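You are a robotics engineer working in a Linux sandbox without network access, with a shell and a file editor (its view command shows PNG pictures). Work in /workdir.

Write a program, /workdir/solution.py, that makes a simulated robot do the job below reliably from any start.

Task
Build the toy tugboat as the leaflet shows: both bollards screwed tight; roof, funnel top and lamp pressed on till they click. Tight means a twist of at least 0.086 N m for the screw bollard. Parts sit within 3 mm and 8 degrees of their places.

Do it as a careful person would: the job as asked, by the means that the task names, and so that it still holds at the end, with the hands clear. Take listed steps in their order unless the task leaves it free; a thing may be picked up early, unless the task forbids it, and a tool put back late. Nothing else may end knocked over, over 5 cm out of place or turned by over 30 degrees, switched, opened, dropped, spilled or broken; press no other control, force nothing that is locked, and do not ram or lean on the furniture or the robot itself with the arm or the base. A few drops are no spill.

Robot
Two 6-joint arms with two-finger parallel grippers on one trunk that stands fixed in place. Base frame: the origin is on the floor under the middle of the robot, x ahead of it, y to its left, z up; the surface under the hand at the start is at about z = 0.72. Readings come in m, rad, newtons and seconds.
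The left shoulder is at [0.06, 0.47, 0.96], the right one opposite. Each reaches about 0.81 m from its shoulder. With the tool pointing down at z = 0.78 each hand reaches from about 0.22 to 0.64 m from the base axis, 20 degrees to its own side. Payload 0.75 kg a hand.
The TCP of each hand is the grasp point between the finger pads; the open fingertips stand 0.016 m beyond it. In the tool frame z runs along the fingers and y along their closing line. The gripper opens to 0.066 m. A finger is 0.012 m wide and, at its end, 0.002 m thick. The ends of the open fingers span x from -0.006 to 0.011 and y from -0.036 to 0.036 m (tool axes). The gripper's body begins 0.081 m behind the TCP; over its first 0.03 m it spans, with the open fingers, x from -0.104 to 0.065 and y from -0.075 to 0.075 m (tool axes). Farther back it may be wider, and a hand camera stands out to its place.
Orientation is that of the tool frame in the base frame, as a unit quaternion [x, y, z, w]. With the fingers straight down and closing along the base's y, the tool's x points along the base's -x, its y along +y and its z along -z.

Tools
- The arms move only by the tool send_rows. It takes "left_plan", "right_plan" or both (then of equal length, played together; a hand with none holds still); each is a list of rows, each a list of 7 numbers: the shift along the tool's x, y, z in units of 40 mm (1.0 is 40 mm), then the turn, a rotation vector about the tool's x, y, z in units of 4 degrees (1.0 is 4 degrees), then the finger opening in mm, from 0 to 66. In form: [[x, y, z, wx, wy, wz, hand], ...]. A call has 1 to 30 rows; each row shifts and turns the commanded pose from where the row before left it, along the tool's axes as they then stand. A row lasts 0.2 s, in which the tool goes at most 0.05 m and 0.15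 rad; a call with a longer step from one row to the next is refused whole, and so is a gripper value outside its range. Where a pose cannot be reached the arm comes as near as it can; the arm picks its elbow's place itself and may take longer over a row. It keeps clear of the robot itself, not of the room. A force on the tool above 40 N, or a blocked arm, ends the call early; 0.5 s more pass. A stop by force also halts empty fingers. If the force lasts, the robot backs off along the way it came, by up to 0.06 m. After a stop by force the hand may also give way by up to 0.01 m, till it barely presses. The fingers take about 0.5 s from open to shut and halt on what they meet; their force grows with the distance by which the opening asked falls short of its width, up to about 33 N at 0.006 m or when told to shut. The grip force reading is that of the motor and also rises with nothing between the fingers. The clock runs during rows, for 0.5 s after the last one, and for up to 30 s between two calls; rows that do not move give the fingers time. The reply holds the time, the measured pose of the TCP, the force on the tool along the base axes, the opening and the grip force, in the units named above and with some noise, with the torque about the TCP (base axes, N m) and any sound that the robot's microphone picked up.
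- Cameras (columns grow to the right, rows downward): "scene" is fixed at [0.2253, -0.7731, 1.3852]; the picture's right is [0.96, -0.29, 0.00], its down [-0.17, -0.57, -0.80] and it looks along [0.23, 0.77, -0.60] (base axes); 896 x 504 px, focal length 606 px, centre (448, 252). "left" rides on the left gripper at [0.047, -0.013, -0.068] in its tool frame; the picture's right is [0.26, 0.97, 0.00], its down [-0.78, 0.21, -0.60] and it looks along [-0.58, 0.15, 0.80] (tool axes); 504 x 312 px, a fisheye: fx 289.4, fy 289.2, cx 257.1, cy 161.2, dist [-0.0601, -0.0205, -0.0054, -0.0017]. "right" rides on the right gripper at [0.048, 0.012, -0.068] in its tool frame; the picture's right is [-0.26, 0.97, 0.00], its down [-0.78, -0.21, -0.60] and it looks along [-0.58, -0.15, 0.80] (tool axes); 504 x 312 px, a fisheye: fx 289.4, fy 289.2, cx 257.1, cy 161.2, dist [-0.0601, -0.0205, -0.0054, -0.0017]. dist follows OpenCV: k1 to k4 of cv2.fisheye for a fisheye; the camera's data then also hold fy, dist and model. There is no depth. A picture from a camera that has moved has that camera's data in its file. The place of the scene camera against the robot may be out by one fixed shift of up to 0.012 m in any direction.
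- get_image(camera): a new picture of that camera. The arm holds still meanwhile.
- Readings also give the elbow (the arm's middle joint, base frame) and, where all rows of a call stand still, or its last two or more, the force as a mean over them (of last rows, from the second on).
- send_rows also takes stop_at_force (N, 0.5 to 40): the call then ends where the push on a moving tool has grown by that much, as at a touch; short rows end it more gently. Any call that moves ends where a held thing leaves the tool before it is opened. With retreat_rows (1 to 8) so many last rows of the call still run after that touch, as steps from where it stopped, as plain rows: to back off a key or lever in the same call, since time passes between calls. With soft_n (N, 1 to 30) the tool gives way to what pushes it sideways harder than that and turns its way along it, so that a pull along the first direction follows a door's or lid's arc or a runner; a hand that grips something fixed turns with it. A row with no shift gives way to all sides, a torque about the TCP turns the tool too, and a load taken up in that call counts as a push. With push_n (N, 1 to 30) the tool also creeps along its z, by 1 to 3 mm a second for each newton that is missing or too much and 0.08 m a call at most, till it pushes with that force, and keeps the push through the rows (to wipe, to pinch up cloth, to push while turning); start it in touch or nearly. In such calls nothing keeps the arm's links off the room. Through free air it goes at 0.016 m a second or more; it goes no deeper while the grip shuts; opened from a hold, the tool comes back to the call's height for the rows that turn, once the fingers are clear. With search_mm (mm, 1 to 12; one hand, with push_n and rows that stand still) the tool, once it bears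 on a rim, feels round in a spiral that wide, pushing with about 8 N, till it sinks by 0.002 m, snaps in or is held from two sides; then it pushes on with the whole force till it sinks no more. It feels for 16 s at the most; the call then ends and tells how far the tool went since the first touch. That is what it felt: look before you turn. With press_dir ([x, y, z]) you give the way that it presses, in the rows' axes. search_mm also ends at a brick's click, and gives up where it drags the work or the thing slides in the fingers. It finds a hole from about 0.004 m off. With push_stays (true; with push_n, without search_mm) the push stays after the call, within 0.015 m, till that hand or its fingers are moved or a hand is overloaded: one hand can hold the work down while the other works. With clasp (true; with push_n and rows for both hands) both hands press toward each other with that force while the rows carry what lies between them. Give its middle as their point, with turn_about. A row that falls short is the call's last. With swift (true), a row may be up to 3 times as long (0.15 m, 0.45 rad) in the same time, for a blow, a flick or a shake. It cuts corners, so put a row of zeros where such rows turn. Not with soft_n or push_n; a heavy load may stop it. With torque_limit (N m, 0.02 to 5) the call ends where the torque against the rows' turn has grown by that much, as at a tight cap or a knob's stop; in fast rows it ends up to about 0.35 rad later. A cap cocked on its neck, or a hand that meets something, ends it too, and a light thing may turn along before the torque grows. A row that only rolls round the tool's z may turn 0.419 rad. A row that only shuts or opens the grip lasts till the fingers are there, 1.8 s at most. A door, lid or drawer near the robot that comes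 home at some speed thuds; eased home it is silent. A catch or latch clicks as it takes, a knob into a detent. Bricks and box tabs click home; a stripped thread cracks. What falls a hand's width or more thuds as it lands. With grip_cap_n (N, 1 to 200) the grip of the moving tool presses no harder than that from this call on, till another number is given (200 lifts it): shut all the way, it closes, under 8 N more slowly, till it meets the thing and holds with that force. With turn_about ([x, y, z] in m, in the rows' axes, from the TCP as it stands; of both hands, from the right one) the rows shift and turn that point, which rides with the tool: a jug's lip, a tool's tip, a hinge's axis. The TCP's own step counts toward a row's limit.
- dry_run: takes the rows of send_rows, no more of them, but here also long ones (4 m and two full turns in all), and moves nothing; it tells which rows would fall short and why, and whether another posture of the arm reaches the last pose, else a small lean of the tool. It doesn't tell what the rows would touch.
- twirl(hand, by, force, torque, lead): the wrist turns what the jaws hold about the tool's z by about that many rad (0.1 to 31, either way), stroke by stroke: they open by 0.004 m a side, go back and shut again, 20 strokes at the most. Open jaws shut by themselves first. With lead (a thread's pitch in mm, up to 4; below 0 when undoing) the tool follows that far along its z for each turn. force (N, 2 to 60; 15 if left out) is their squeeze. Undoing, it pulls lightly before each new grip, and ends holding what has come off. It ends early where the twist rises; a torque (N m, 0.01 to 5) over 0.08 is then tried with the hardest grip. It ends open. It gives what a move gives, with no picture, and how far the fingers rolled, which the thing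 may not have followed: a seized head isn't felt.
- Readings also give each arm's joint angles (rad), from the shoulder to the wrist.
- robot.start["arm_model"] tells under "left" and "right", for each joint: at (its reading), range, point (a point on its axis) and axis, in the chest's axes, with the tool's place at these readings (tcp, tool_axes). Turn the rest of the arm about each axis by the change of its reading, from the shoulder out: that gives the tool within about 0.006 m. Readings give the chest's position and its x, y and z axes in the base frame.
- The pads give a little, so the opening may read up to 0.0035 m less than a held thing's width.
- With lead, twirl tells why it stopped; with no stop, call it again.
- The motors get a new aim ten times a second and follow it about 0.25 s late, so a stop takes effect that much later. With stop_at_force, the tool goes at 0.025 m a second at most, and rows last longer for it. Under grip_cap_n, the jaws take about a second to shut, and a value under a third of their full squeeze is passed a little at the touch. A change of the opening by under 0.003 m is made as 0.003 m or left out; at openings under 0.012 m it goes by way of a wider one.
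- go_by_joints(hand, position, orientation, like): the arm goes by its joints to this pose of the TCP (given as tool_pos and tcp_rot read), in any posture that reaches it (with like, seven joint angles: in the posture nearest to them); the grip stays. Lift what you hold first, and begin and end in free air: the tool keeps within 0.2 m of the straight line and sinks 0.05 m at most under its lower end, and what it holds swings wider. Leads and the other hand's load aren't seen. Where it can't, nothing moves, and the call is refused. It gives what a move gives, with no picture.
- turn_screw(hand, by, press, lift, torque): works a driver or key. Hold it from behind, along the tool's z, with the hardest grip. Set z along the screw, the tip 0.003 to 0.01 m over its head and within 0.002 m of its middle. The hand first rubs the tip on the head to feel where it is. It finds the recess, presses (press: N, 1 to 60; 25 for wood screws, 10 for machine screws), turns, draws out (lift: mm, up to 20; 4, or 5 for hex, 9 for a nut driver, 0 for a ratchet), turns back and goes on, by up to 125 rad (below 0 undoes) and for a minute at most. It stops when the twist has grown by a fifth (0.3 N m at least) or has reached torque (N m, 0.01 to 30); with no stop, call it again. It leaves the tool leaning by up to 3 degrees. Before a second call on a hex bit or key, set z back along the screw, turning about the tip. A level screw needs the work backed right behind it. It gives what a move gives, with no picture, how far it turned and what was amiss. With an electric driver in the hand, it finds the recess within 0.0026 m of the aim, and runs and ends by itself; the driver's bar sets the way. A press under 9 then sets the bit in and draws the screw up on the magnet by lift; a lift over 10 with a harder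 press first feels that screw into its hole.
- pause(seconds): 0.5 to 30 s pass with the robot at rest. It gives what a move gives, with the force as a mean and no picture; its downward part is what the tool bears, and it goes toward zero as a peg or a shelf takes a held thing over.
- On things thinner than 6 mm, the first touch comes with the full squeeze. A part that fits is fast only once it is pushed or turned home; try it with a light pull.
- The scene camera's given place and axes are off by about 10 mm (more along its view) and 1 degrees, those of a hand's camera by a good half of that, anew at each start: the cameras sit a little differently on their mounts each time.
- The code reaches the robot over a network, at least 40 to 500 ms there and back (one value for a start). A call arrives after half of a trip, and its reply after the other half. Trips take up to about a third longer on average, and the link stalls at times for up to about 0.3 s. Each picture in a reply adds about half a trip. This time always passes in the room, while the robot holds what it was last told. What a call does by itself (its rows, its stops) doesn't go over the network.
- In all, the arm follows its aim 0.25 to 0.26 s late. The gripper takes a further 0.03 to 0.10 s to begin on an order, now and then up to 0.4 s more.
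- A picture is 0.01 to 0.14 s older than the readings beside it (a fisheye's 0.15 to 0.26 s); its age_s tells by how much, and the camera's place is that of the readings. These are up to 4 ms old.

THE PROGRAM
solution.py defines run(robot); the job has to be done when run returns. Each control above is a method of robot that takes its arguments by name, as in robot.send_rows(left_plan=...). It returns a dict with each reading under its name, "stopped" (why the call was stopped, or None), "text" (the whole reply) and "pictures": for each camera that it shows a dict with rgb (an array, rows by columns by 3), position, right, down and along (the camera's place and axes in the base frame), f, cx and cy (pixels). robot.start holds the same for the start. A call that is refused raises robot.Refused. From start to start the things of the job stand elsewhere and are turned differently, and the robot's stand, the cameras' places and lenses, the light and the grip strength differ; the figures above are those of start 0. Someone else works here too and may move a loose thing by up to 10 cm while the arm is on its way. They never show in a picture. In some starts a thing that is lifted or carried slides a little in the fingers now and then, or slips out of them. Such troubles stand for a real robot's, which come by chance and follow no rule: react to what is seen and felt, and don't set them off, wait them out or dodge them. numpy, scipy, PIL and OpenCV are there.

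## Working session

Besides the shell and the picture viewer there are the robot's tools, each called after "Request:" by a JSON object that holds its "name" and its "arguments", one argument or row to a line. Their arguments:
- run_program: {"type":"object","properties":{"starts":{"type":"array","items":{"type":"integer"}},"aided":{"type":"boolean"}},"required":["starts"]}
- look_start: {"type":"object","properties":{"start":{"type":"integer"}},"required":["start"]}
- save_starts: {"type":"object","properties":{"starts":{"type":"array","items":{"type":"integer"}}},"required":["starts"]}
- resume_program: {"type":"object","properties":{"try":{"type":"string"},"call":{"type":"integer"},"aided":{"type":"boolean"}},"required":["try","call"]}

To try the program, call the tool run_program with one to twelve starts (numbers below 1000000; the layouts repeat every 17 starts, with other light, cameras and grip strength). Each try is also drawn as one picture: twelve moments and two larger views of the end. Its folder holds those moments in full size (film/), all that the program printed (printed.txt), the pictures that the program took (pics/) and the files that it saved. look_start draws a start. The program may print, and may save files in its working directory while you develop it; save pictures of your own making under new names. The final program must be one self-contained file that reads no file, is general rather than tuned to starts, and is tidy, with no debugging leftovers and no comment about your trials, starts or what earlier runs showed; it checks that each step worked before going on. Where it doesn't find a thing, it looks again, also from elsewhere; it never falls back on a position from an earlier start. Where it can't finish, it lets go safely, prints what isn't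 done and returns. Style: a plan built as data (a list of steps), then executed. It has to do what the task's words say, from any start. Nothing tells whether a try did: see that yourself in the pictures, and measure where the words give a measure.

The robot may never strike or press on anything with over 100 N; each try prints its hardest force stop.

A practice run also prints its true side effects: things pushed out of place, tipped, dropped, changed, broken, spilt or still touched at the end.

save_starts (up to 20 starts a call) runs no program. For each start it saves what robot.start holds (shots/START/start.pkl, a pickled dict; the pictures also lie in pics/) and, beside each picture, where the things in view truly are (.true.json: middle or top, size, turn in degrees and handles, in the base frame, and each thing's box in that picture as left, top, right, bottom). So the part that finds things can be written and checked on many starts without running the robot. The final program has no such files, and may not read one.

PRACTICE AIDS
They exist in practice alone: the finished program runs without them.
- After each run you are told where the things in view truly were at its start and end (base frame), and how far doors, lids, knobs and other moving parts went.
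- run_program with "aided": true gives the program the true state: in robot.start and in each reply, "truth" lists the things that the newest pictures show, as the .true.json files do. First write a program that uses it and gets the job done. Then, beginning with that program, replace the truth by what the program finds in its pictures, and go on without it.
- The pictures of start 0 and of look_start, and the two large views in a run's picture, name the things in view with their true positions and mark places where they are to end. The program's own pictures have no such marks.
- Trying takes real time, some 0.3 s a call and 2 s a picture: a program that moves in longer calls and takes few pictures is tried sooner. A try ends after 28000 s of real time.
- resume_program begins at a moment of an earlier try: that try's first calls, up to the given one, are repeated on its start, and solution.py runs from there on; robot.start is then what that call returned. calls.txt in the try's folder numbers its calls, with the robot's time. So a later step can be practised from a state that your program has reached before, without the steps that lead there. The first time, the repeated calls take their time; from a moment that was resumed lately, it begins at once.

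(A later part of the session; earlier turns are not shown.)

```bash
cd /workdir; cat src/head.txt; cat src/geo.py src/vis.py
```

```text
"""Builds the toy tugboat.

The hands' cameras survey the table: models of the parts are fitted to the pictures, which also calibrates the arms.
Then the list STEPS is worked through. Each part is gripped, lowered into its seat, screwed or pressed if that is asked,
and looked at in its place. A step that goes wrong is taken up anew from a fresh look.
"""
import cv2
import numpy as np
from scipy.spatial.transform import Rotation

# ---------------------------------------------------------------- rigid motions

MM = 0.001
UP = np.array([0.0, 0.0, 1.0])


def rot_x(a):
    c, s = np.cos(a), np.sin(a)
    return np.array([[1, 0, 0], [0, c, -s], [0, s, c]])


def rot_y(a):
    c, s = np.cos(a), np.sin(a)
    return np.array([[c, 0, s], [0, 1, 0], [-s, 0, c]])


def rot_z(a):
    c, s = np.cos(a), np.sin(a)
    return np.array([[c, -s, 0], [s, c, 0], [0, 0, 1]])


def rot_of(vector):
    return cv2.Rodrigues(np.asarray(vector, float))[0]


def vector_of(rot):
    skew = np.array([rot[2, 1] - rot[1, 2], rot[0, 2] - rot[2, 0], rot[1, 0] - rot[0, 1]]) / 2
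    sine, cosine = np.linalg.norm(skew), (np.trace(rot) - 1) / 2
    if cosine < -0.9:
        return Rotation.from_matrix(rot).as_rotvec()
    return skew * (np.arctan2(sine, cosine) / sine if sine > 1e-12 else 1.0)


def frame(position=(0, 0, 0), rot=None):
    pose = np.eye(4)
    pose[:3, 3] = position
    if rot is not None:
        pose[:3, :3] = rot
    return pose


def frames(positions, rots):
    poses = np.tile(np.eye(4), (len(rots), 1, 1))
    poses[:, :3, :3], poses[:, :3, 3] = rots, positions
    return poses


def inverse(pose):
    return frame(-pose[:3, :3].T @ pose[:3, 3], pose[:3, :3].T)


def carry(pose, points):
    return np.asarray(points) @ pose[:3, :3].T + pose[:3, 3]


def nudge(step):
    """The pose of a shift (first three numbers) and a turn (last three)."""
    return frame(step[:3], rot_of(step[3:6]))


def step_of(pose):
    return np.concatenate([pose[:3, 3], vector_of(pose[:3, :3])])


def shifted(pose, by):
    return frame(pose[:3, 3] + by, pose[:3, :3])


def spun(pose, angle, about):
    """A pose turned about the upright line through a point."""
    return frame(about, rot_z(angle)) @ shifted(pose, -about)


def unit(vectors):
    vectors = np.asarray(vectors, float)
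    return vectors / np.maximum(np.linalg.norm(vectors, axis=-1, keepdims=True), 1e-12)


def wrap(angle, period=2 * np.pi):
    return (angle + period / 2) % period - period / 2


def heading(pose):
    return np.arctan2(pose[1, 0], pose[0, 0])


def lean(pose):
    return np.arccos(np.clip(pose[2, 2], -1, 1))


def cross(a, b):
    return np.stack([a[..., 1] * b[..., 2] - a[..., 2] * b[..., 1], a[..., 2] * b[..., 0] - a[..., 0] * b[..., 2],
                     a[..., 0] * b[..., 1] - a[..., 1] * b[..., 0]], -1)


# ---------------------------------------------------------------- shapes

class Shape:
    """A rigid body made of coloured four-cornered faces; it is built in millimetres."""

    def __init__(self):
        self.vertices, self.quads, self.colours, self.smooth, self.marks = [], [], [], [], []

    def loft(self, rings, colours, caps=(True, True), smooth=False):
        """Skin a sequence of counter-clockwise rings of points, given from the bottom up."""
        count, base = len(rings[0]), len(self.vertices)
        if not isinstance(colours, list):
            colours = [colours] * max(len(rings) - 1, 1)
        for ring in rings:
            self.vertices.extend(ring)
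        for k in range(len(rings) - 1):
            low, high = base + k * count, base + (k + 1) * count
            for i in range(count):
                j = (i + 1) % count
                self._face([low + i, low + j, high + j, high + i], colours[k], smooth)
        if caps[0]:
            self._fan([base + i for i in range(count)][::-1], colours[0])
        if caps[1]:
            self._fan([base + (len(rings) - 1) * count + i for i in range(count)], colours[-1])
        return self

    def _face(self, quad, colour, smooth=False):
        self.quads.append(quad)
        self.colours.append(colour)
        self.smooth.append(smooth)

    def _fan(self, loop, colour):
        for i in range(1, len(loop) - 1, 2):
            self._face([loop[0], loop[i], loop[i + 1], loop[min(i + 2, len(loop) - 1)]], colour)

    def prism(self, outline, low, high, colour, at=None):
        rings = [np.column_stack([outline, np.full(len(outline), z)]) for z in (low, high)]
        return self.loft(rings if at is None else [carry(at, ring) for ring in rings], colour)

    def box(self, x, y, z, colour, at=None):
        return self.prism([(x[0], y[0]), (x[1], y[0]), (x[1], y[1]), (x[0], y[1])], z[0], z[1], colour, at)

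    def turned(self, profile, colours, at=None, caps=(True, True), sides=24, smooth=False):
        """A body of revolution about z, from (radius, height) pairs."""
        angles = np.arange(sides) * 2 * np.pi / sides
        grow = 1 + (np.pi / sides) ** 2 / 3
        rings = [np.column_stack([r * grow * np.cos(angles), r * grow * np.sin(angles), np.full(sides, z)])
                 for r, z in profile]
        return self.loft(rings if at is None else [carry(at, ring) for ring in rings], colours, caps, smooth)

    def tube(self, inner, outer, low, high, colour, at=None):
        profile = [(inner, low), (outer, low), (outer, high), (inner, high), (inner, low)]
        return self.turned(profile, colour, at, caps=(False, False))

    def patch(self, outline, at, colour):
        """A flat print on the plane z = 0 of the frame `at`."""
        return self.loft([carry(at, np.column_stack([outline, np.full(len(outline), 0.03)]))], colour, (False, True))

    def done(self):
        self.vertices = np.array(self.vertices, float) * MM
        self.quads, self.smooth = np.array(self.quads), np.array(self.smooth)
        self.paints = np.array([HUE_OF.get(c, -1) for c in self.colours])
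        self.colours = np.array([PAINTS[c] for c in self.colours], np.float32)
        corners = self.vertices[self.quads]
        self.normals = unit(cross(corners[:, 2] - corners[:, 0], corners[:, 3] - corners[:, 1]))
        self.low, self.high = self.vertices.min(0), self.vertices.max(0)
        self.middle = (self.low + self.high) / 2
        self.radius = np.linalg.norm(self.vertices - self.middle, axis=1).max()
        twin = np.unique(np.round(self.vertices, 7), axis=0, return_index=True, return_inverse=True)
        same = twin[1][twin[2].ravel()]
        faces_at = {}
        for face, quad in enumerate(same[self.quads]):
            for a, b in zip(quad, np.roll(quad, -1)):
                if a != b:
                    faces_at.setdefault((min(a, b), max(a, b)), []).append(face)
        self.edges = np.array(list(faces_at))
        self.beside = np.array([(faces[0], faces[-1]) for faces in faces_at.values()])
        a, b = self.beside.T
        bent = (self.normals[a] * self.normals[b]).sum(1) < np.cos(np.radians(28))
        self.sharp = (a == b) | (bent & ~(self.smooth[a] & self.smooth[b])) | (self.colours[a] != self.colours[b]).any(1)
        return self

    def skin(self, spacing):
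        """Points all over the surface, about `spacing` apart."""
        points = []
        for a, b, c, d in self.vertices[self.quads]:
            u, v = (np.linspace(0, 1, int(max(np.linalg.norm(p - q), np.linalg.norm(r - s)) / spacing + 1.8))[:, None, None]
                    for p, q, r, s in ((a, b, d, c), (a, d, b, c)))
            near, far = a + (b - a) * u, d + (c - d) * u
            points.append((near + (far - near) * v.reshape(1, -1, 1)).reshape(-1, 3))
        points = np.concatenate(points)
        return points[np.unique(np.round(points / (0.7 * spacing)), axis=0, return_index=True)[1]]

    def cast(self, eye, rays):
        """Distance and face of the first hit of each ray from `eye` (inf and -1 for none)."""
        depth, which = np.full(len(rays), np.inf), np.full(len(rays), -1)
        towards = self.middle - eye
        along = rays @ towards
        near = np.flatnonzero((towards @ towards - np.maximum(along, 0) ** 2) < self.radius ** 2 * 1.01)
        corners = self.vertices[self.quads] - eye
        offset = (corners[:, 0] * self.normals).sum(1)
        front = np.flatnonzero(offset < 0)
        if not len(near) or not len(front):
            return depth, which
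        corners = corners[front]
        walls = unit(cross(np.roll(corners, -1, 1), corners)).astype(np.float32).transpose(1, 2, 0)
        for start in range(0, len(near), 4000):
            chunk = near[start:start + 4000]
            some = rays[chunk].astype(np.float32)
            inside = some @ walls[0] >= -1e-6
            for wall in walls[1:]:
                inside &= some @ wall >= -1e-6
            ray, face = np.nonzero(inside)
            ray, face = chunk[ray], front[face]
            reach = offset[face] / np.minimum((rays[ray] * self.normals[face]).sum(1), -1e-9)
            order = np.argsort(-reach)
            depth[ray[order]], which[ray[order]] = reach[order], face[order]
        return depth, which

    def outline(self, eye, spacing):
        """Points on the creases and contours that face `eye`, `spacing` radians apart, as (edge, fraction)."""
        front = ((eye - self.vertices[self.quads[:, 0]]) * self.normals).sum(1) > 0
        a, b = front[self.beside.T]
        shown = np.flatnonzero((self.sharp & (a | b)) | (a != b))
        ends = self.vertices[self.edges[shown]] - eye
        span = np.linalg.norm(unit(ends[:, 0]) - unit(ends[:, 1]), axis=1) / spacing
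        total = np.cumsum(span)
        marks = np.arange(0.5, total[-1], 1.0) if len(total) else np.zeros(0)
        index = np.searchsorted(total, marks)
        return shown[index], 1 - (total[index] - marks) / np.maximum(span[index], 1e-9)

    def on_edges(self, edge, fraction):
        a, b = self.vertices[self.edges[edge, 0]], self.vertices[self.edges[edge, 1]]
        return a + (b - a) * fraction[:, None], unit(b - a)


PAINTS = {
    "red": (175, 45, 48), "tan": (205, 175, 120), "white": (215, 210, 205), "blue": (62, 105, 180),
    "yellow": (220, 180, 40), "black": (52, 50, 52), "steel": (125, 125, 130), "brown": (110, 72, 48),
    "orange": (225, 115, 45), "amber": (235, 160, 65), "green": (75, 150, 60), "teal": (68, 108, 108),
    "glass": (40, 75, 95), "table": (200, 196, 192), "finger": (36, 35, 35), "hoop": (35, 35, 35),
    "hole": (45, 55, 55), "brass": (170, 135, 55),
}


# How each paint shows in a picture that is balanced on the board: mean and spread of the
# log brightness, of log red over green and of log blue over green.
HUES = {
    "teal": (4.53, 0.24, -0.42, 0.06, 0.0, 0.035), "red": (4.15, 0.45, 0.95, 0.33, 0.0, 0.07),
    "tan": (4.95, 0.3, 0.04, 0.05, -0.36, 0.07), "white": (5.2, 0.28, -0.11, 0.04, -0.04, 0.03),
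    "steel": (4.92, 0.17, -0.135, 0.04, 0.0, 0.028), "black": (4.0, 0.36, -0.13, 0.08, -0.01, 0.04),
    "brown": (4.3, 0.25, 0.2, 0.07, -0.29, 0.08), "orange": (4.75, 0.32, 0.4, 0.14, -0.65, 0.22),
    "yellow": (4.5, 0.45, 0.07, 0.06, -1.3, 0.38), "blue": (4.4, 0.45, -0.55, 0.14, 0.42, 0.09),
    "green": (4.15, 0.45, -0.6, 0.14, -0.68, 0.22),
}
HUE_OF = {name: k for k, name in enumerate(HUES)}
HUE_OF["amber"] = HUE_OF["orange"]
ALIKE = np.eye(len(HUES), dtype=np.float32)
ALIKE[3:5, 3:5] = (1, 0.3), (0.8, 1.2)
from geo import *
# ---------------------------------------------------------------- pictures

class Picture:
    """One picture of a hand camera with its fisheye lens."""

    def __init__(self, data):
        self.soft = cv2.GaussianBlur(data["rgb"].astype(np.float32), (0, 0), 0.6)
        self.size = np.array(self.soft.shape[1::-1])
        self.odds = None
        self.focal = np.array([data["f"], data["fy"]])
        self.centre = np.array([data["cx"], data["cy"]])
        self.dist = np.array(data["dist"])
        self.given = frame(data["position"], Rotation.from_matrix(
            np.column_stack([data["right"], data["down"], data["along"]])).as_matrix())
        self.angles = np.linspace(0, 1.35, 600)
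        self.bent = self._bend(self.angles)

    def _bend(self, angle):
        k, square = self.dist, angle * angle
        return angle * (1 + square * (k[0] + square * (k[1] + square * (k[2] + square * k[3]))))

    def project(self, points):
        """Pixels of points given in the camera's frame."""
        off_axis = np.maximum(np.hypot(points[..., 0], points[..., 1]), 1e-9)
        angle = np.arctan2(off_axis, points[..., 2])
        bent = np.where(angle < 1.3, self._bend(np.minimum(angle, 1.3)), angle)
        return self.centre + self.focal * points[..., :2] * (bent / off_axis)[..., None]

    def rays(self, pixels):
        flat = (np.asarray(pixels, float) - self.centre) / self.focal
        bent = np.maximum(np.linalg.norm(flat, axis=-1), 1e-9)
        angle = np.interp(bent, self.bent, self.angles)
        return np.concatenate([flat * (np.sin(angle) / bent)[..., None], np.cos(angle)[..., None]], -1)

    def holds(self, pixels, margin=2.0):
        framed = ((pixels >= margin) & (pixels <= self.size - 1 - margin)).all(-1)
        return framed & (np.linalg.norm((pixels - self.centre) / self.focal, axis=-1) < 0.93)

    def colours(self, pixels):
        pixels = np.asarray(pixels, np.float32)
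        flat = pixels.reshape(-1, 2)
        padded = np.zeros((-(-len(flat) // 256) * 256 + 256, 2), np.float32)
        padded[:len(flat)] = flat
        found = cv2.remap(self.soft, padded.reshape(-1, 256, 2), None, cv2.INTER_CUBIC, borderMode=cv2.BORDER_REPLICATE)
        return found.reshape(-1, 3)[:len(flat)].reshape(pixels.shape[:-1] + (3,))

    def board_colour(self):
        """The colour in which the board shows, or None if too little of it does."""
        pixels = self.soft[::3, ::3].reshape(-1, 3)
        tint = np.log(pixels[:, ::2] + 8) - np.log(pixels[:, 1:2] + 8)
        board = (tint[:, 0] < -0.14) & (np.abs(tint[:, 1]) < 0.16) & (pixels[:, 1] > 50)
        if board.mean() < 0.02:
            return None
        board = (np.abs(tint - np.median(tint[board], 0)).max(1) < 0.07) & (pixels[:, 1] > 50)
        return np.median(pixels[board], 0)

    def sort_hues(self, board):
        """Work out for every other pixel how likely each paint is."""
        logs = np.log(cv2.resize(self.soft, None, fx=0.5, fy=0.5, interpolation=cv2.INTER_AREA) * (PAINTS["teal"] / board) + 8)
        features = np.stack([logs.mean(2), logs[..., 0] - logs[..., 1], logs[..., 2] - logs[..., 1]], -1)[:, :, None]
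        table = np.array(list(HUES.values()), np.float32)
        distance = (((features.astype(np.float32) - table[:, 0::2]) / table[:, 1::2]) ** 2).sum(3)
        odds = (1 + distance / 8) ** -5.5 / table[:, 1::2].prod(1) ** 0.5
        self.odds = (255 * odds / (odds.sum(2, keepdims=True) + 0.02)).astype(np.uint8)

    def hues(self, pixels):
        cell = np.clip((pixels + 0.5) / 2, 0, self.size // 2 - 1).astype(int)
        return self.odds[cell[..., 1], cell[..., 0]]


def render(camera, bodies, rays):
    """Depth, body index, shaded colour and hue that a camera would see along its rays; bodies are (shape, pose)."""
    depth, owner, hue = np.full(len(rays), np.inf), np.full(len(rays), -1), np.full(len(rays), -1)
    colour = np.tile(np.array(PAINTS["table"], np.float32), (len(rays), 1))
    for index, (shape, pose) in enumerate(bodies):
        local = inverse(pose) @ camera
        reach, face = shape.cast(local[:3, 3], rays @ local[:3, :3].T)
        nearer = np.flatnonzero(reach < depth)
        upward = shape.normals[face[nearer]] @ pose[2, :3]
        mirrors = (shape.paints[face[nearer]] == HUE_OF["steel"]) & (upward < 0.5)
        depth[nearer], owner[nearer], hue[nearer] = reach[nearer], index, np.where(mirrors, -1, shape.paints[face[nearer]])
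        colour[nearer] = shape.colours[face[nearer]] * np.where(mirrors, 0.36, 0.72 + 0.28 * upward)[:, None]
    return depth, owner, colour, hue


class Edges:
    """Points on the visible edges of one body in one picture, and where the picture shows them."""

    def __init__(self, **fields):
        self.__dict__.update(fields)

    def only(self, keep):
        return Edges(**{k: v[keep] if isinstance(v, np.ndarray) else v for k, v in self.__dict__.items()})


def expected_edges(picture, camera, bodies, wanted, spacing=4.0, guard=None):
    """For each wanted body, its edges that should show, with the colour step expected across them."""
    found = []
    for index in wanted:
        shape, pose = bodies[index]
        local = inverse(camera) @ pose
        edge, fraction = shape.outline(inverse(local)[:3, 3], spacing / picture.focal[0])
        points, tangents = shape.on_edges(edge, fraction)
        seen = carry(local, points)
        pixels = picture.project(seen)
        along = unit(picture.project(carry(local, points + tangents * 1e-4)) - pixels)
        edges = Edges(body=index, edge=edge, fraction=fraction, points=points, pixels=pixels,
                      normals=along[:, ::-1] * (1, -1), depth=np.linalg.norm(seen, axis=1))
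        keep = picture.holds(pixels, 3.0) & (seen[:, 2] > 0)
        if guard is not None:
            cell = np.clip(np.round(pixels).astype(int), 0, picture.size - 1)
            keep &= ~guard[cell[:, 1], cell[:, 0]]
        found.append(edges.only(keep))
    if not found:
        return []
    probes = np.concatenate([e.pixels[:, None] + e.normals[:, None] * np.array([-1.3, -0.25, 0.25, 1.3])[:, None]
                             for e in found])
    depth, owner, colour, _ = render(camera, bodies, picture.rays(probes.reshape(-1, 2)))
    depth, owner, colour = depth.reshape(-1, 4), owner.reshape(-1, 4), colour.reshape(-1, 4, 3)
    start = 0
    for k, edges in enumerate(found):
        part = slice(start, start + len(edges.depth))
        start = part.stop
        beyond, mine = depth[part] - edges.depth[:, None], owner[part] == edges.body
        slack = 0.0008 + 0.012 * edges.depth[:, None]
        touching = (mine & (np.abs(beyond) < 2 * slack))[:, 1:3].any(1)
        open_view = (beyond[:, 1:3].max(1) > -0.5 * slack[:, 0]) & ((beyond > -slack) | mine).all(1)
        gap = np.clip(np.minimum(beyond[:, 2], 1) - np.minimum(beyond[:, 1], 1), -0.008, 0.008) / 0.008
        gap = np.where(np.abs(gap) > 0.3, gap, 0)[:, None]
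        before, after = colour[part, 0] * (1 + 0.2 * np.minimum(gap, 0)), colour[part, 3] * (1 - 0.2 * np.maximum(gap, 0))
        edges.step, edges.border = after - before, mine[:, 0] != mine[:, 3]
        plain = (np.abs(colour[part, 0] - colour[part, 1]).max(1) < 25) & (np.abs(colour[part, 2] - colour[part, 3]).max(1) < 25)
        edges.plain = plain
        found[k] = edges.only(touching & open_view & (np.linalg.norm(edges.step, axis=1) > 14))
    return found


def match_edges(picture, edges, reach):
    """Search across each expected edge for the colour step that suits it best."""
    steps = np.arange(-reach - 1.0, reach + 1.01, 0.5)
    lines = edges.pixels[:, None] + edges.normals[:, None] * steps[:, None]
    side = edges.normals[:, None, ::-1] * (1, -1)
    profile = (picture.colours(lines - side) + picture.colours(lines) + picture.colours(lines + side)) / 3
    slope = profile[:, 2:] - profile[:, :-2]
    steps = steps[1:-1]
    way = unit(edges.step)[:, None]
    rise = (slope * way).sum(2)
    stray = np.linalg.norm(slope - rise[..., None] * way, axis=2)
    peak = np.zeros_like(rise, bool)
    peak[:, 1:-1] = (rise[:, 1:-1] >= rise[:, :-2]) & (rise[:, 1:-1] > rise[:, 2:])
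    due = np.linalg.norm(edges.step, axis=1)[:, None] * 0.3
    merit = np.minimum(rise - 0.5 * stray, due + 0.2 * rise) * np.exp(-0.5 * (steps / (0.8 * reach)) ** 2)
    merit = np.where(peak & picture.holds(lines[:, 1:-1], 1.0), merit, -1)
    best = np.clip(merit.argmax(1), 1, len(steps) - 2)
    row = np.arange(len(best))
    low, top, high = rise[row, best - 1], rise[row, best], rise[row, best + 1]
    offset = steps[best] + 0.25 * np.clip((low - high) / np.minimum(low - 2 * top + high, -1e-6), -1, 1)
    edges.offset = offset
    edges.target = edges.pixels + edges.normals * offset[:, None]
    edges.weight = np.where((merit[row, best] > 0) & (top > np.maximum(2.0, 0.2 * due[:, 0])), top ** 2 / (top ** 2 + 64), 0)
    edges.weight *= np.where(edges.plain, 1, 0.4)
    return edges


def edge_terms(picture, local, edges, scale):
    """Residuals in pixels, their derivatives by a small motion of the body in its own frame, and robust weights."""
    seen = carry(local, edges.points)
    pixels = picture.project(seen)
    miss = ((pixels - edges.target) * edges.normals).sum(1)
    slope = np.stack([((picture.project(seen + 1e-6 * axis) - pixels) * edges.normals).sum(1) / 1e-6
                      for axis in local[:3, :3].T], 1)
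    weight = edges.weight / (1 + (miss / scale) ** 2) ** 2
    return miss, np.hstack([slope, cross(edges.points, slope)]), weight
```

```bash
cd /workdir; cat src/arm.py src/steps.py
```

```text
from vis import *
# ---------------------------------------------------------------- the arms

SHOULDERS = {"left": (0.06, 0.47, 0.96), "right": (0.06, -0.47, 0.96)}
MOUNTS = {"left": (0.0475, -0.0126, -0.0674, -0.5443, -0.4190, 1.2634),
          "right": (0.0475, 0.0126, -0.0672, -0.4489, -0.5820, 1.7590)}
UPPER_ARM, FOREARM, HAND = np.array([0.06, 0.0, 0.3]), 0.3, 0.1998
TOOL_AXES = np.array([[0.0, 0, 1], [0, 1, 0], [-1, 0, 0]])
JOINT_LOW = np.array([-2.9, -1.5, 0.36, -2.4, 0.26, -2.95])
JOINT_HIGH = np.array([2.9, 1.235, 2.75, 2.4, 2.1, 2.95])
AIM_HIGH = np.array([3.0, 1.212, 3.0, 3.0, 2.18, 3.03])
COMPLIANCE = 1 / np.array([260.0, 380, 330, 110, 55, 15])
GOING_ON, TURNING_BACK = np.array([0.3, 0.06, 0.1]), np.array([6.0, 9, 9])
JIGGLE = np.outer([1, -0.8, 0.55, -0.35, 0], [0, 0, 0, 0.016, 0.016, 0.024])
SWELLING = np.array([0.45, 0.6, 0.7, 0.8, 0.9, 1, 1, 1, 1, 0.85, 0.65, 0.45, 0.25, 0])
WIDE_OPEN = 66 * MM
ROW_UNITS = np.repeat([40 * MM, np.radians(4)], 3)


def linkage(joints):
    """Axes and pivots of the six joints and the tool's pose, all seen from the shoulder."""
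    waist = rot_z(joints[0])
    upper = waist @ rot_y(joints[1])
    fore = upper @ rot_y(joints[2] - np.pi / 2)
    cuff = fore @ rot_x(joints[3]) @ rot_y(joints[4])
    elbow = upper @ UPPER_ARM
    wrist = elbow + fore[:, 0] * FOREARM
    axes = np.array([UP, waist[:, 1], waist[:, 1], fore[:, 0], cuff[:, 1], cuff[:, 0]])
    pivots = np.array([np.zeros(3), np.zeros(3), elbow, wrist, wrist, wrist])
    return axes, pivots, frame(wrist + cuff[:, 0] * HAND, cuff @ rot_x(joints[5]) @ TOOL_AXES)


def jacobian(joints, point=(0, 0, 0)):
    """Shift of a point of the tool and turn of the tool for each joint, in the shoulder's axes."""
    axes, pivots, tool = linkage(joints)
    return np.hstack([cross(axes, carry(tool, point) - pivots), axes]).T


def joints_for(tool):
    """Joint angles for one or many tool poses seen from the shoulder; nan where the arm is too short."""
    x, y, z = tool[..., :3, 0], tool[..., :3, 1], tool[..., :3, 2]
    wrist = tool[..., :3, 3] - z * HAND
    waist, out, up = np.arctan2(wrist[..., 1], wrist[..., 0]), np.hypot(wrist[..., 0], wrist[..., 1]), wrist[..., 2]
    upper, span = np.linalg.norm(UPPER_ARM), np.hypot(out, up)
    cosine = (upper ** 2 + span ** 2 - FOREARM ** 2) / (2 * upper * span)
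    rise = np.arctan2(out, up) - np.arccos(np.where(np.abs(cosine) <= 1, cosine, np.nan))
    shoulder = rise - np.arctan2(UPPER_ARM[0], UPPER_ARM[2])
    dip = np.arctan2(out - upper * np.sin(rise), up - upper * np.cos(rise))
    ahead = np.stack([np.cos(waist) * np.sin(dip), np.sin(waist) * np.sin(dip), np.cos(dip)], -1)
    aside = np.stack([-np.sin(waist), np.cos(waist), 0 * waist], -1)
    roll = np.arctan2((aside * z).sum(-1), -(cross(ahead, aside) * z).sum(-1))
    bend = np.arccos(np.clip((ahead * z).sum(-1), -1, 1))
    twist = np.arctan2((ahead * y).sum(-1), -(ahead * x).sum(-1))
    return np.stack([waist, shoulder, dip - shoulder, roll, bend, twist], -1)


def tool_turn(yaw, tilt):
    """The tool pointing down and tilted toward the heading `yaw`, with its camera behind."""
    return rot_z(yaw) @ rot_y(-tilt) @ np.diag([-1.0, 1, -1])


def eased(count):
    """Fractions of a move that starts and ends gently."""
    speed = np.minimum(np.minimum(np.arange(count) + 0.6, 0.5 * np.arange(count)[::-1] + 0.2), 1.6)
    return np.cumsum(speed) / speed.sum()


def note(*a): pass  #DEV


class Setback(Exception):
    """Something did not work, and the step has to be taken up anew."""


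class Arm:
    """One arm with its calibration. It makes up for the lag that friction gives each joint."""

    def __init__(self, link, side):
        self.link, self.side, self.mirror = link, side, 1 if side == "right" else -1
        self.shoulder = frame(SHOULDERS[side])
        self.nominal_mount = nudge(np.array(MOUNTS[side]))
        self.base, self.zero, self.mount, self.trim = self.shoulder.copy(), np.zeros(6), self.nominal_mount.copy(), np.eye(4)
        self.grip, self.board_colour = WIDE_OPEN, np.array(PAINTS["teal"], float)
        self.way, self.learnt, self.shakes, self.shunned = np.zeros(6), np.zeros((2, 6)), 0, []
        self.read(link.reply)
        self.aim = self.joints.copy()
        self.rest = self.joints_at(frame((0.33, -0.47 * self.mirror, 1.0), tool_turn(0, 0)))

    def read(self, reply):
        side, mirror = self.side, self.mirror
        self.angles = np.array(reply[f"{side}_joint angles"])[[0, 1, 3, 4, 5, 6]] * (mirror, 1, 1, mirror, 1, mirror)
        self.joints = self.fused(frame(reply[f"{side}_tool_pos"], Rotation.from_quat(reply[f"{side}_tcp_rot"]).as_matrix()))
        self.opening = reply[f"{side}_opening"]
        self.force = np.array(reply[f"{side}_force"])
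        self.twist = np.array(reply[f"{side}_ft_torque"]) @ -linkage(self.joints)[2][:3, 2]

    def fused(self, reading):
        """The joint angles that agree best with both the coarse joint readings and a reading of the tool's pose."""
        tool, read = linkage(self.angles)[2], inverse(self.shoulder) @ reading
        miss = np.concatenate([read[:3, 3] - tool[:3, 3], vector_of(read[:3, :3] @ tool[:3, :3].T)])
        weight = np.repeat([1 / 0.05, 1 / 1.2], 3)
        slope = jacobian(self.angles) * weight[:, None]
        return self.angles + np.linalg.solve(slope.T @ slope + np.eye(6) / 1.5 ** 2, slope.T @ (miss * weight))

    def photograph(self):
        picture = Picture(self.link.robot.get_image(camera=self.side)["pictures"][self.side])
        self.joints = self.fused(picture.given @ inverse(self.nominal_mount))
        return picture

    def pose_at(self, joints):
        return self.trim @ self.base @ linkage(joints + self.zero)[2]

    @property
    def pose(self):
        return self.pose_at(self.joints)

    def joints_at(self, pose):
        return joints_for(inverse(self.trim @ self.base) @ pose) - self.zero

    def reaches(self, pose):
        joints = self.joints_at(pose)
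        return ((joints > JOINT_LOW) & (joints < JOINT_HIGH)).all(-1)

    def bearing(self, point):
        return np.arctan2(*(point - self.base[:3, 3])[1::-1])

    def lag(self, joints, way):
        """How far each joint comes to rest from its aim after moving the given way."""
        pivots = linkage(joints)[1]
        outward = np.array([np.cos(joints[0]), np.sin(joints[0]), 0])
        load = max((7.4 * pivots[2] + 12.3 * pivots[3]) @ outward + 0.3, 2.0)
        rising = np.array([-4.8, 0.8 * load, 0.5, -3.0, -3.0, -6.0]) * 1e-3 + self.learnt[0]
        falling = np.array([4.8, 4.2 * load, 23.0, 3.5, 4.5, 6.0]) * 1e-3 + self.learnt[1]
        return (rising + falling) / 2 + way * (rising - falling) / 2

    def send(self, aims, **options):
        """Play a series of aims for the joints, one a row."""
        def step_between(first, second):
            return step_of(inverse(linkage(first)[2]) @ linkage(second)[2])

        stops = [self.aim]
        for aim in np.minimum(aims, AIM_HIGH):
            step = step_between(stops[-1], aim)
            count = int(max(np.linalg.norm(step[:3]) / 0.046, np.linalg.norm(step[3:]) / 0.14)) + 1
            stops.extend(np.linspace(stops[-1], aim, count + 1)[1:])
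        for start in range(0, len(stops) - 1, 30):
            some = stops[start:start + 31]
            rows = [[*(step_between(a, b) / ROW_UNITS).tolist(), self.grip / MM] for a, b in zip(some, some[1:])]
            reply = self.link.call("send_rows", **{f"{self.side}_plan": rows}, **options)
            self.aim = some[-1]
            trouble = reply["stopped"] or next((key for key in reply if "out of reach" in key), None)
            if trouble:
                self.aim, self.way = self.joints.copy(), np.zeros(6)
                raise Setback(f"the {self.side} arm was stopped: {trouble}")

    def follow(self, path, free=True, settle=0, **options):
        """Take the joints through a path, one point a row, and wait some rows. Only moves in free air teach the lag."""
        start, held, aim, aims = self.joints, self.joints.copy(), self.aim.copy(), []
        for k, joints in enumerate(path):
            ahead = path[min(k + 1, len(path) - 1)] - held
            turning = (ahead * self.way <= 0) & (np.abs(ahead) > np.array([1, 2, 3, 1, 1, 2]) * 1e-3)
            self.way = np.where(turning, np.sign(ahead), self.way)
            moving = turning | ((joints - held) * self.way > 1e-5)
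            held = np.where(moving, joints, held)
            aim = np.where(moving, joints - self.lag(joints, self.way), aim)
            aims.append(aim)
        self.send(aims + [aim] * settle, **options)
        if free:
            miss = np.clip(self.joints - self.aim - self.lag(self.joints, self.way), -0.01, 0.01)
            moved = np.abs(held - start) > 1e-3
            for row, way in enumerate((1, -1)):
                self.learnt[row] = np.clip(self.learnt[row] + 0.4 * miss * (moved & (self.way == way)), -0.015, 0.015)

    def rows_along(self, way, pace=1.0):
        """Rows of a move through a series of joint angles."""
        poses = [linkage(joints)[2] for joints in way]
        steps = np.array([step_of(inverse(a) @ b) for a, b in zip(poses, poses[1:])])
        gone = np.append(0, np.cumsum(np.max([np.linalg.norm(steps[:, :3], axis=1) / 0.038, np.linalg.norm(steps[:, 3:], axis=1) / 0.13,
                                              np.abs(np.diff(way, axis=0)).max(1) / 0.2], 0) + 1e-9))
        marks = eased(int(gone[-1] / pace + 2.8)) * gone[-1]
        return np.column_stack([np.interp(marks, gone, angles) for angles in way.T])

    def path_to(self, start, goal, pace=1.0):
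        """Rows of a move that is straight in the joints."""
        return self.rows_along(np.linspace(start, goal, 5), pace)

    def lines(self, *goals, pace=1.0):
        """Rows of straight moves of the tool from where it is through some poses."""
        poses = []
        for first, goal in zip((self.pose, *goals), goals):
            turn, shift = vector_of(first[:3, :3].T @ goal[:3, :3]), goal[:3, 3] - first[:3, 3]
            length = max(np.linalg.norm(shift) / 0.02, np.linalg.norm(turn) / 0.1)
            if length > 0.03 or not poses:
                poses += [frame(first[:3, 3] + shift * part, first[:3, :3] @ rot_of(turn * part)) for part in eased(int(length / pace + 2.6))]
        path = self.joints_at(np.array(poses))
        if not ((path > JOINT_LOW - 0.1) & (path < JOINT_HIGH + 0.06)).all():
            raise Setback(f"the {self.side} arm cannot follow its line")
        return path

    def offset(self, goal, marks):
        """How far some points of the tool are from where they are in `goal`: sideways at most, and upward on average."""
        miss = carry(self.pose, marks) - carry(goal, marks)
        return np.hypot(miss[:, 0], miss[:, 1]).max(), miss[:, 2].mean()

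    def steer(self, goal, marks, drop=0.0, circle=0.0):
        """A small, exact move that brings the marks over their places in `goal` and lowers them by `drop`.

        The big joints rather go on the way they last went, as far as their stops allow. The wrist does the rest, with a jiggle
        that beats its friction or, to feel for a hole, in circles of some radius."""
        axes, pose, joints = (self.trim @ self.base)[:3, :3], self.pose, self.joints + self.zero
        slopes = [np.kron(np.eye(2), axes) @ jacobian(joints, mark) for mark in marks]
        across, upward = 1 / np.sqrt(len(marks)), 0.4 if drop else 0.15
        slope = np.vstack([across * each[:2] for each in slopes] + [upward * np.mean(slopes, 0)[2], 0.012 * slopes[0][3:]])
        miss = np.concatenate([0.7 * across * (carry(goal, marks) - carry(pose, marks))[:, :2].ravel(), [-upward * drop],
                               0.012 * vector_of(goal[:3, :3] @ pose[:3, :3].T)])
        choices = []
        for big in np.ndindex(2, 2, 2):
            some = slope * (*big, 1, 1, 1)
            step = np.linalg.solve(some.T @ some + 1e-5 * np.eye(6), some.T @ miss)
            toll = np.where((step * self.way)[:3] > 0, GOING_ON, TURNING_BACK) @ big
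            toll += 20 * (np.mean(slopes, 0)[2] @ step > -drop / 2 and drop > 0)
            toll += 1000 * (step[1] > max(AIM_HIGH[1] + 0.01 - self.joints[1], 0))
            choices.append((np.linalg.norm(slope @ step - miss) ** 2 + toll * MM ** 2, step))
        step = min(choices, key=lambda choice: choice[0])[1]
        way = np.where(step == 0, self.way, np.sign(step)) * (1, 1, 1, 0, 0, 0)
        start = self.aim + self.lag(self.joints, self.way) - self.lag(self.joints, way)
        self.way, self.shakes = way, self.shakes + 1
        wobble = JIGGLE * (-1) ** self.shakes
        if circle:
            turn = np.arange(len(SWELLING)) * 0.42 * np.pi + self.shakes
            roll = np.sin(turn) / max(np.sin(joints[4]), 0.45)
            wobble = np.column_stack([np.zeros((len(turn), 3)), roll, np.cos(turn), 1.5 * np.cos(0.7 * turn) - roll * np.cos(joints[4])])
            wobble *= SWELLING[:, None] * circle / HAND
        self.send(start + step * np.minimum(np.arange(1, len(wobble) + 1) / 2, 1)[:, None] + wobble)

    def push(self, pose, point, force):
        """Push a point of the tool straight down with some force, keeping it over its place in `pose`."""
        joints = self.joints_at(shifted(pose, UP * self.offset(pose, point[None])[1]))
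        torque = jacobian(joints + self.zero, point)[2] * -force
        self.way = np.sign(torque) * (np.abs(torque) > 0.03 * force)
        aim = joints + COMPLIANCE * torque - self.lag(joints, self.way)
        self.send([(self.aim + aim) / 2, aim, aim, aim])

    def turn(self, poses, **options):
        """Go through some poses; tells whether a limit on the twist stopped the hand on the way."""
        try:
            self.follow(self.joints_at(poses), free=False, **options)
        except Setback as stop:
            note('      stop', str(stop))  #DEV
            if "torque" not in str(stop):
                raise
            return True
        return False

    def ease_off(self):
        """Stop pushing, and stay in place."""
        self.way = np.zeros(6)
        self.send([self.joints - self.lag(self.joints, self.way)] * 2)

    def set_grip(self, opening, rows=1, **options):
        opening = float(np.clip(opening, 0, WIDE_OPEN))
        if opening != self.grip or options:
            self.grip = opening
            self.send([self.aim] * rows, **options)

    def get_in_step(self):
        """Tell the arm its aim outright, so that the rows that follow start from a known pose."""
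        aim = self.joints - self.lag(self.joints, np.zeros(6))
        pose = self.shoulder @ linkage(aim)[2]
        try:
            reply = self.link.call("go_by_joints", hand=self.side, position=pose[:3, 3].tolist(),
                                   orientation=Rotation.from_matrix(pose[:3, :3]).as_quat().tolist(),
                                   like=self.link.reply[f"{self.side}_joint angles"])
        except Setback as trouble:
            note('!! sync refused', str(trouble))  #DEV
            return
        self.aim, self.way = self.joints.copy() if reply["stopped"] else aim, np.zeros(6)


class Link:
    """The line to the robot; every reply updates both arms, and the clicks that are heard are counted."""

    def __init__(self, robot):
        self.robot, self.reply, self.clicks = robot, robot.start, 0
        self.arms = [Arm(self, side) for side in ("right", "left")]

    def call(self, name, **arguments):
        try:
            self.reply = getattr(self.robot, name)(**arguments)
        except self.robot.Refused as refusal:
            raise Setback(f"the robot refused a move: {refusal}")
        self.clicks += any(sound in str(self.reply.get("heard")) for sound in ("snap", "click"))
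        for arm in self.arms:
            arm.read(self.reply)
        return self.reply
from plan import *
# ---------------------------------------------------------------- the plan

class Step:
    """A part to be fitted: on which part and where, how deep it goes in, and which of its points have to meet."""

    def __init__(self, name, kind, host, at, depth, fasten=None, marks=((0, 0, 0),), yaw=0.0, rests=0.0, circles=6):
        self.name, self.kind, self.host, self.fasten, self.rests, self.circles = name, kind, host, fasten, rests * MM, circles
        self.offset, self.depth, self.marks = frame(np.array(at) * MM, rot_z(yaw)), depth * MM, np.array(marks) * MM


def corners(length, width):
    return level(oblong(length, width), 0)


STEPS = [
    Step("aft ballast weight", WEIGHT, "hull", (POCKETS[0], 0, FLOOR), 4.4, marks=corners(14, 14)),
    Step("fore ballast weight", WEIGHT, "hull", (POCKETS[1], 0, FLOOR), 4.4, marks=corners(14, 14)),
    Step("deck", DECK_PLATE, "hull", (-0.75, 0, RIM + 0.3), 20.2, marks=[(x, 0, 0) for x in HOLES]),
    Step("aft bollard", BOLLARD, "hull", (STUDS[0], 0, 49.7), 14.2, "screw", rests=7.2),
    Step("fore bollard", BOLLARD, "hull", (STUDS[1], 0, 49.7), 14.2, "screw", rests=7.2),
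    Step("port barrel", BARREL, "deck", (*CUP, DECK), 6.4),
    Step("starboard barrel", BARREL, "deck", (CUP[0], -CUP[1], DECK), 6.4),
    Step("port life ring", LIFE_RING, "deck", (*PEG, DECK), 11.1),
    Step("starboard life ring", LIFE_RING, "deck", (PEG[0], -PEG[1], DECK), 11.1),
    Step("cabin", CABIN_BOX, "deck", (0.15, 0, DECK), 12.6, marks=corners(45, 23)),
    Step("lower red funnel ring", RED_RING, "cabin", (POST, 0, 36.3), 50.5),
    Step("white funnel ring", WHITE_RING, "cabin", (POST, 0, 50.3), 36.5),
    Step("upper red funnel ring", RED_RING, "cabin", (POST, 0, 64.3), 22.5),
    Step("funnel top", FUNNEL_TOP, "cabin", (POST, 0, 78.5), 8.3, "press", rests=1.5),
    Step("wheelhouse", WHEELHOUSE, "cabin", (26.95, 0, 36.3), 6.2, marks=corners(16, 19)),
    Step("roof", ROOF_PLATE, "wheelhouse", (0, 0, 31.6), 3.8, "press", corners(18, 21), rests=1.4),
    Step("mast", MAST, "roof", (0, 0, 11.1), 11.2),
    Step("pennant", PENNANT, "mast", (0, 0, 26), 40.7, yaw=np.pi),
    Step("lamp", LAMP, "mast", (0, 0, 58.2), 8.5, "press", rests=1.7, circles=0),
    Step("paddle wheel", WHEEL, "hull", FORK, 27.0, marks=[(0, y, 0) for y in (-27, 27)]),
]
```

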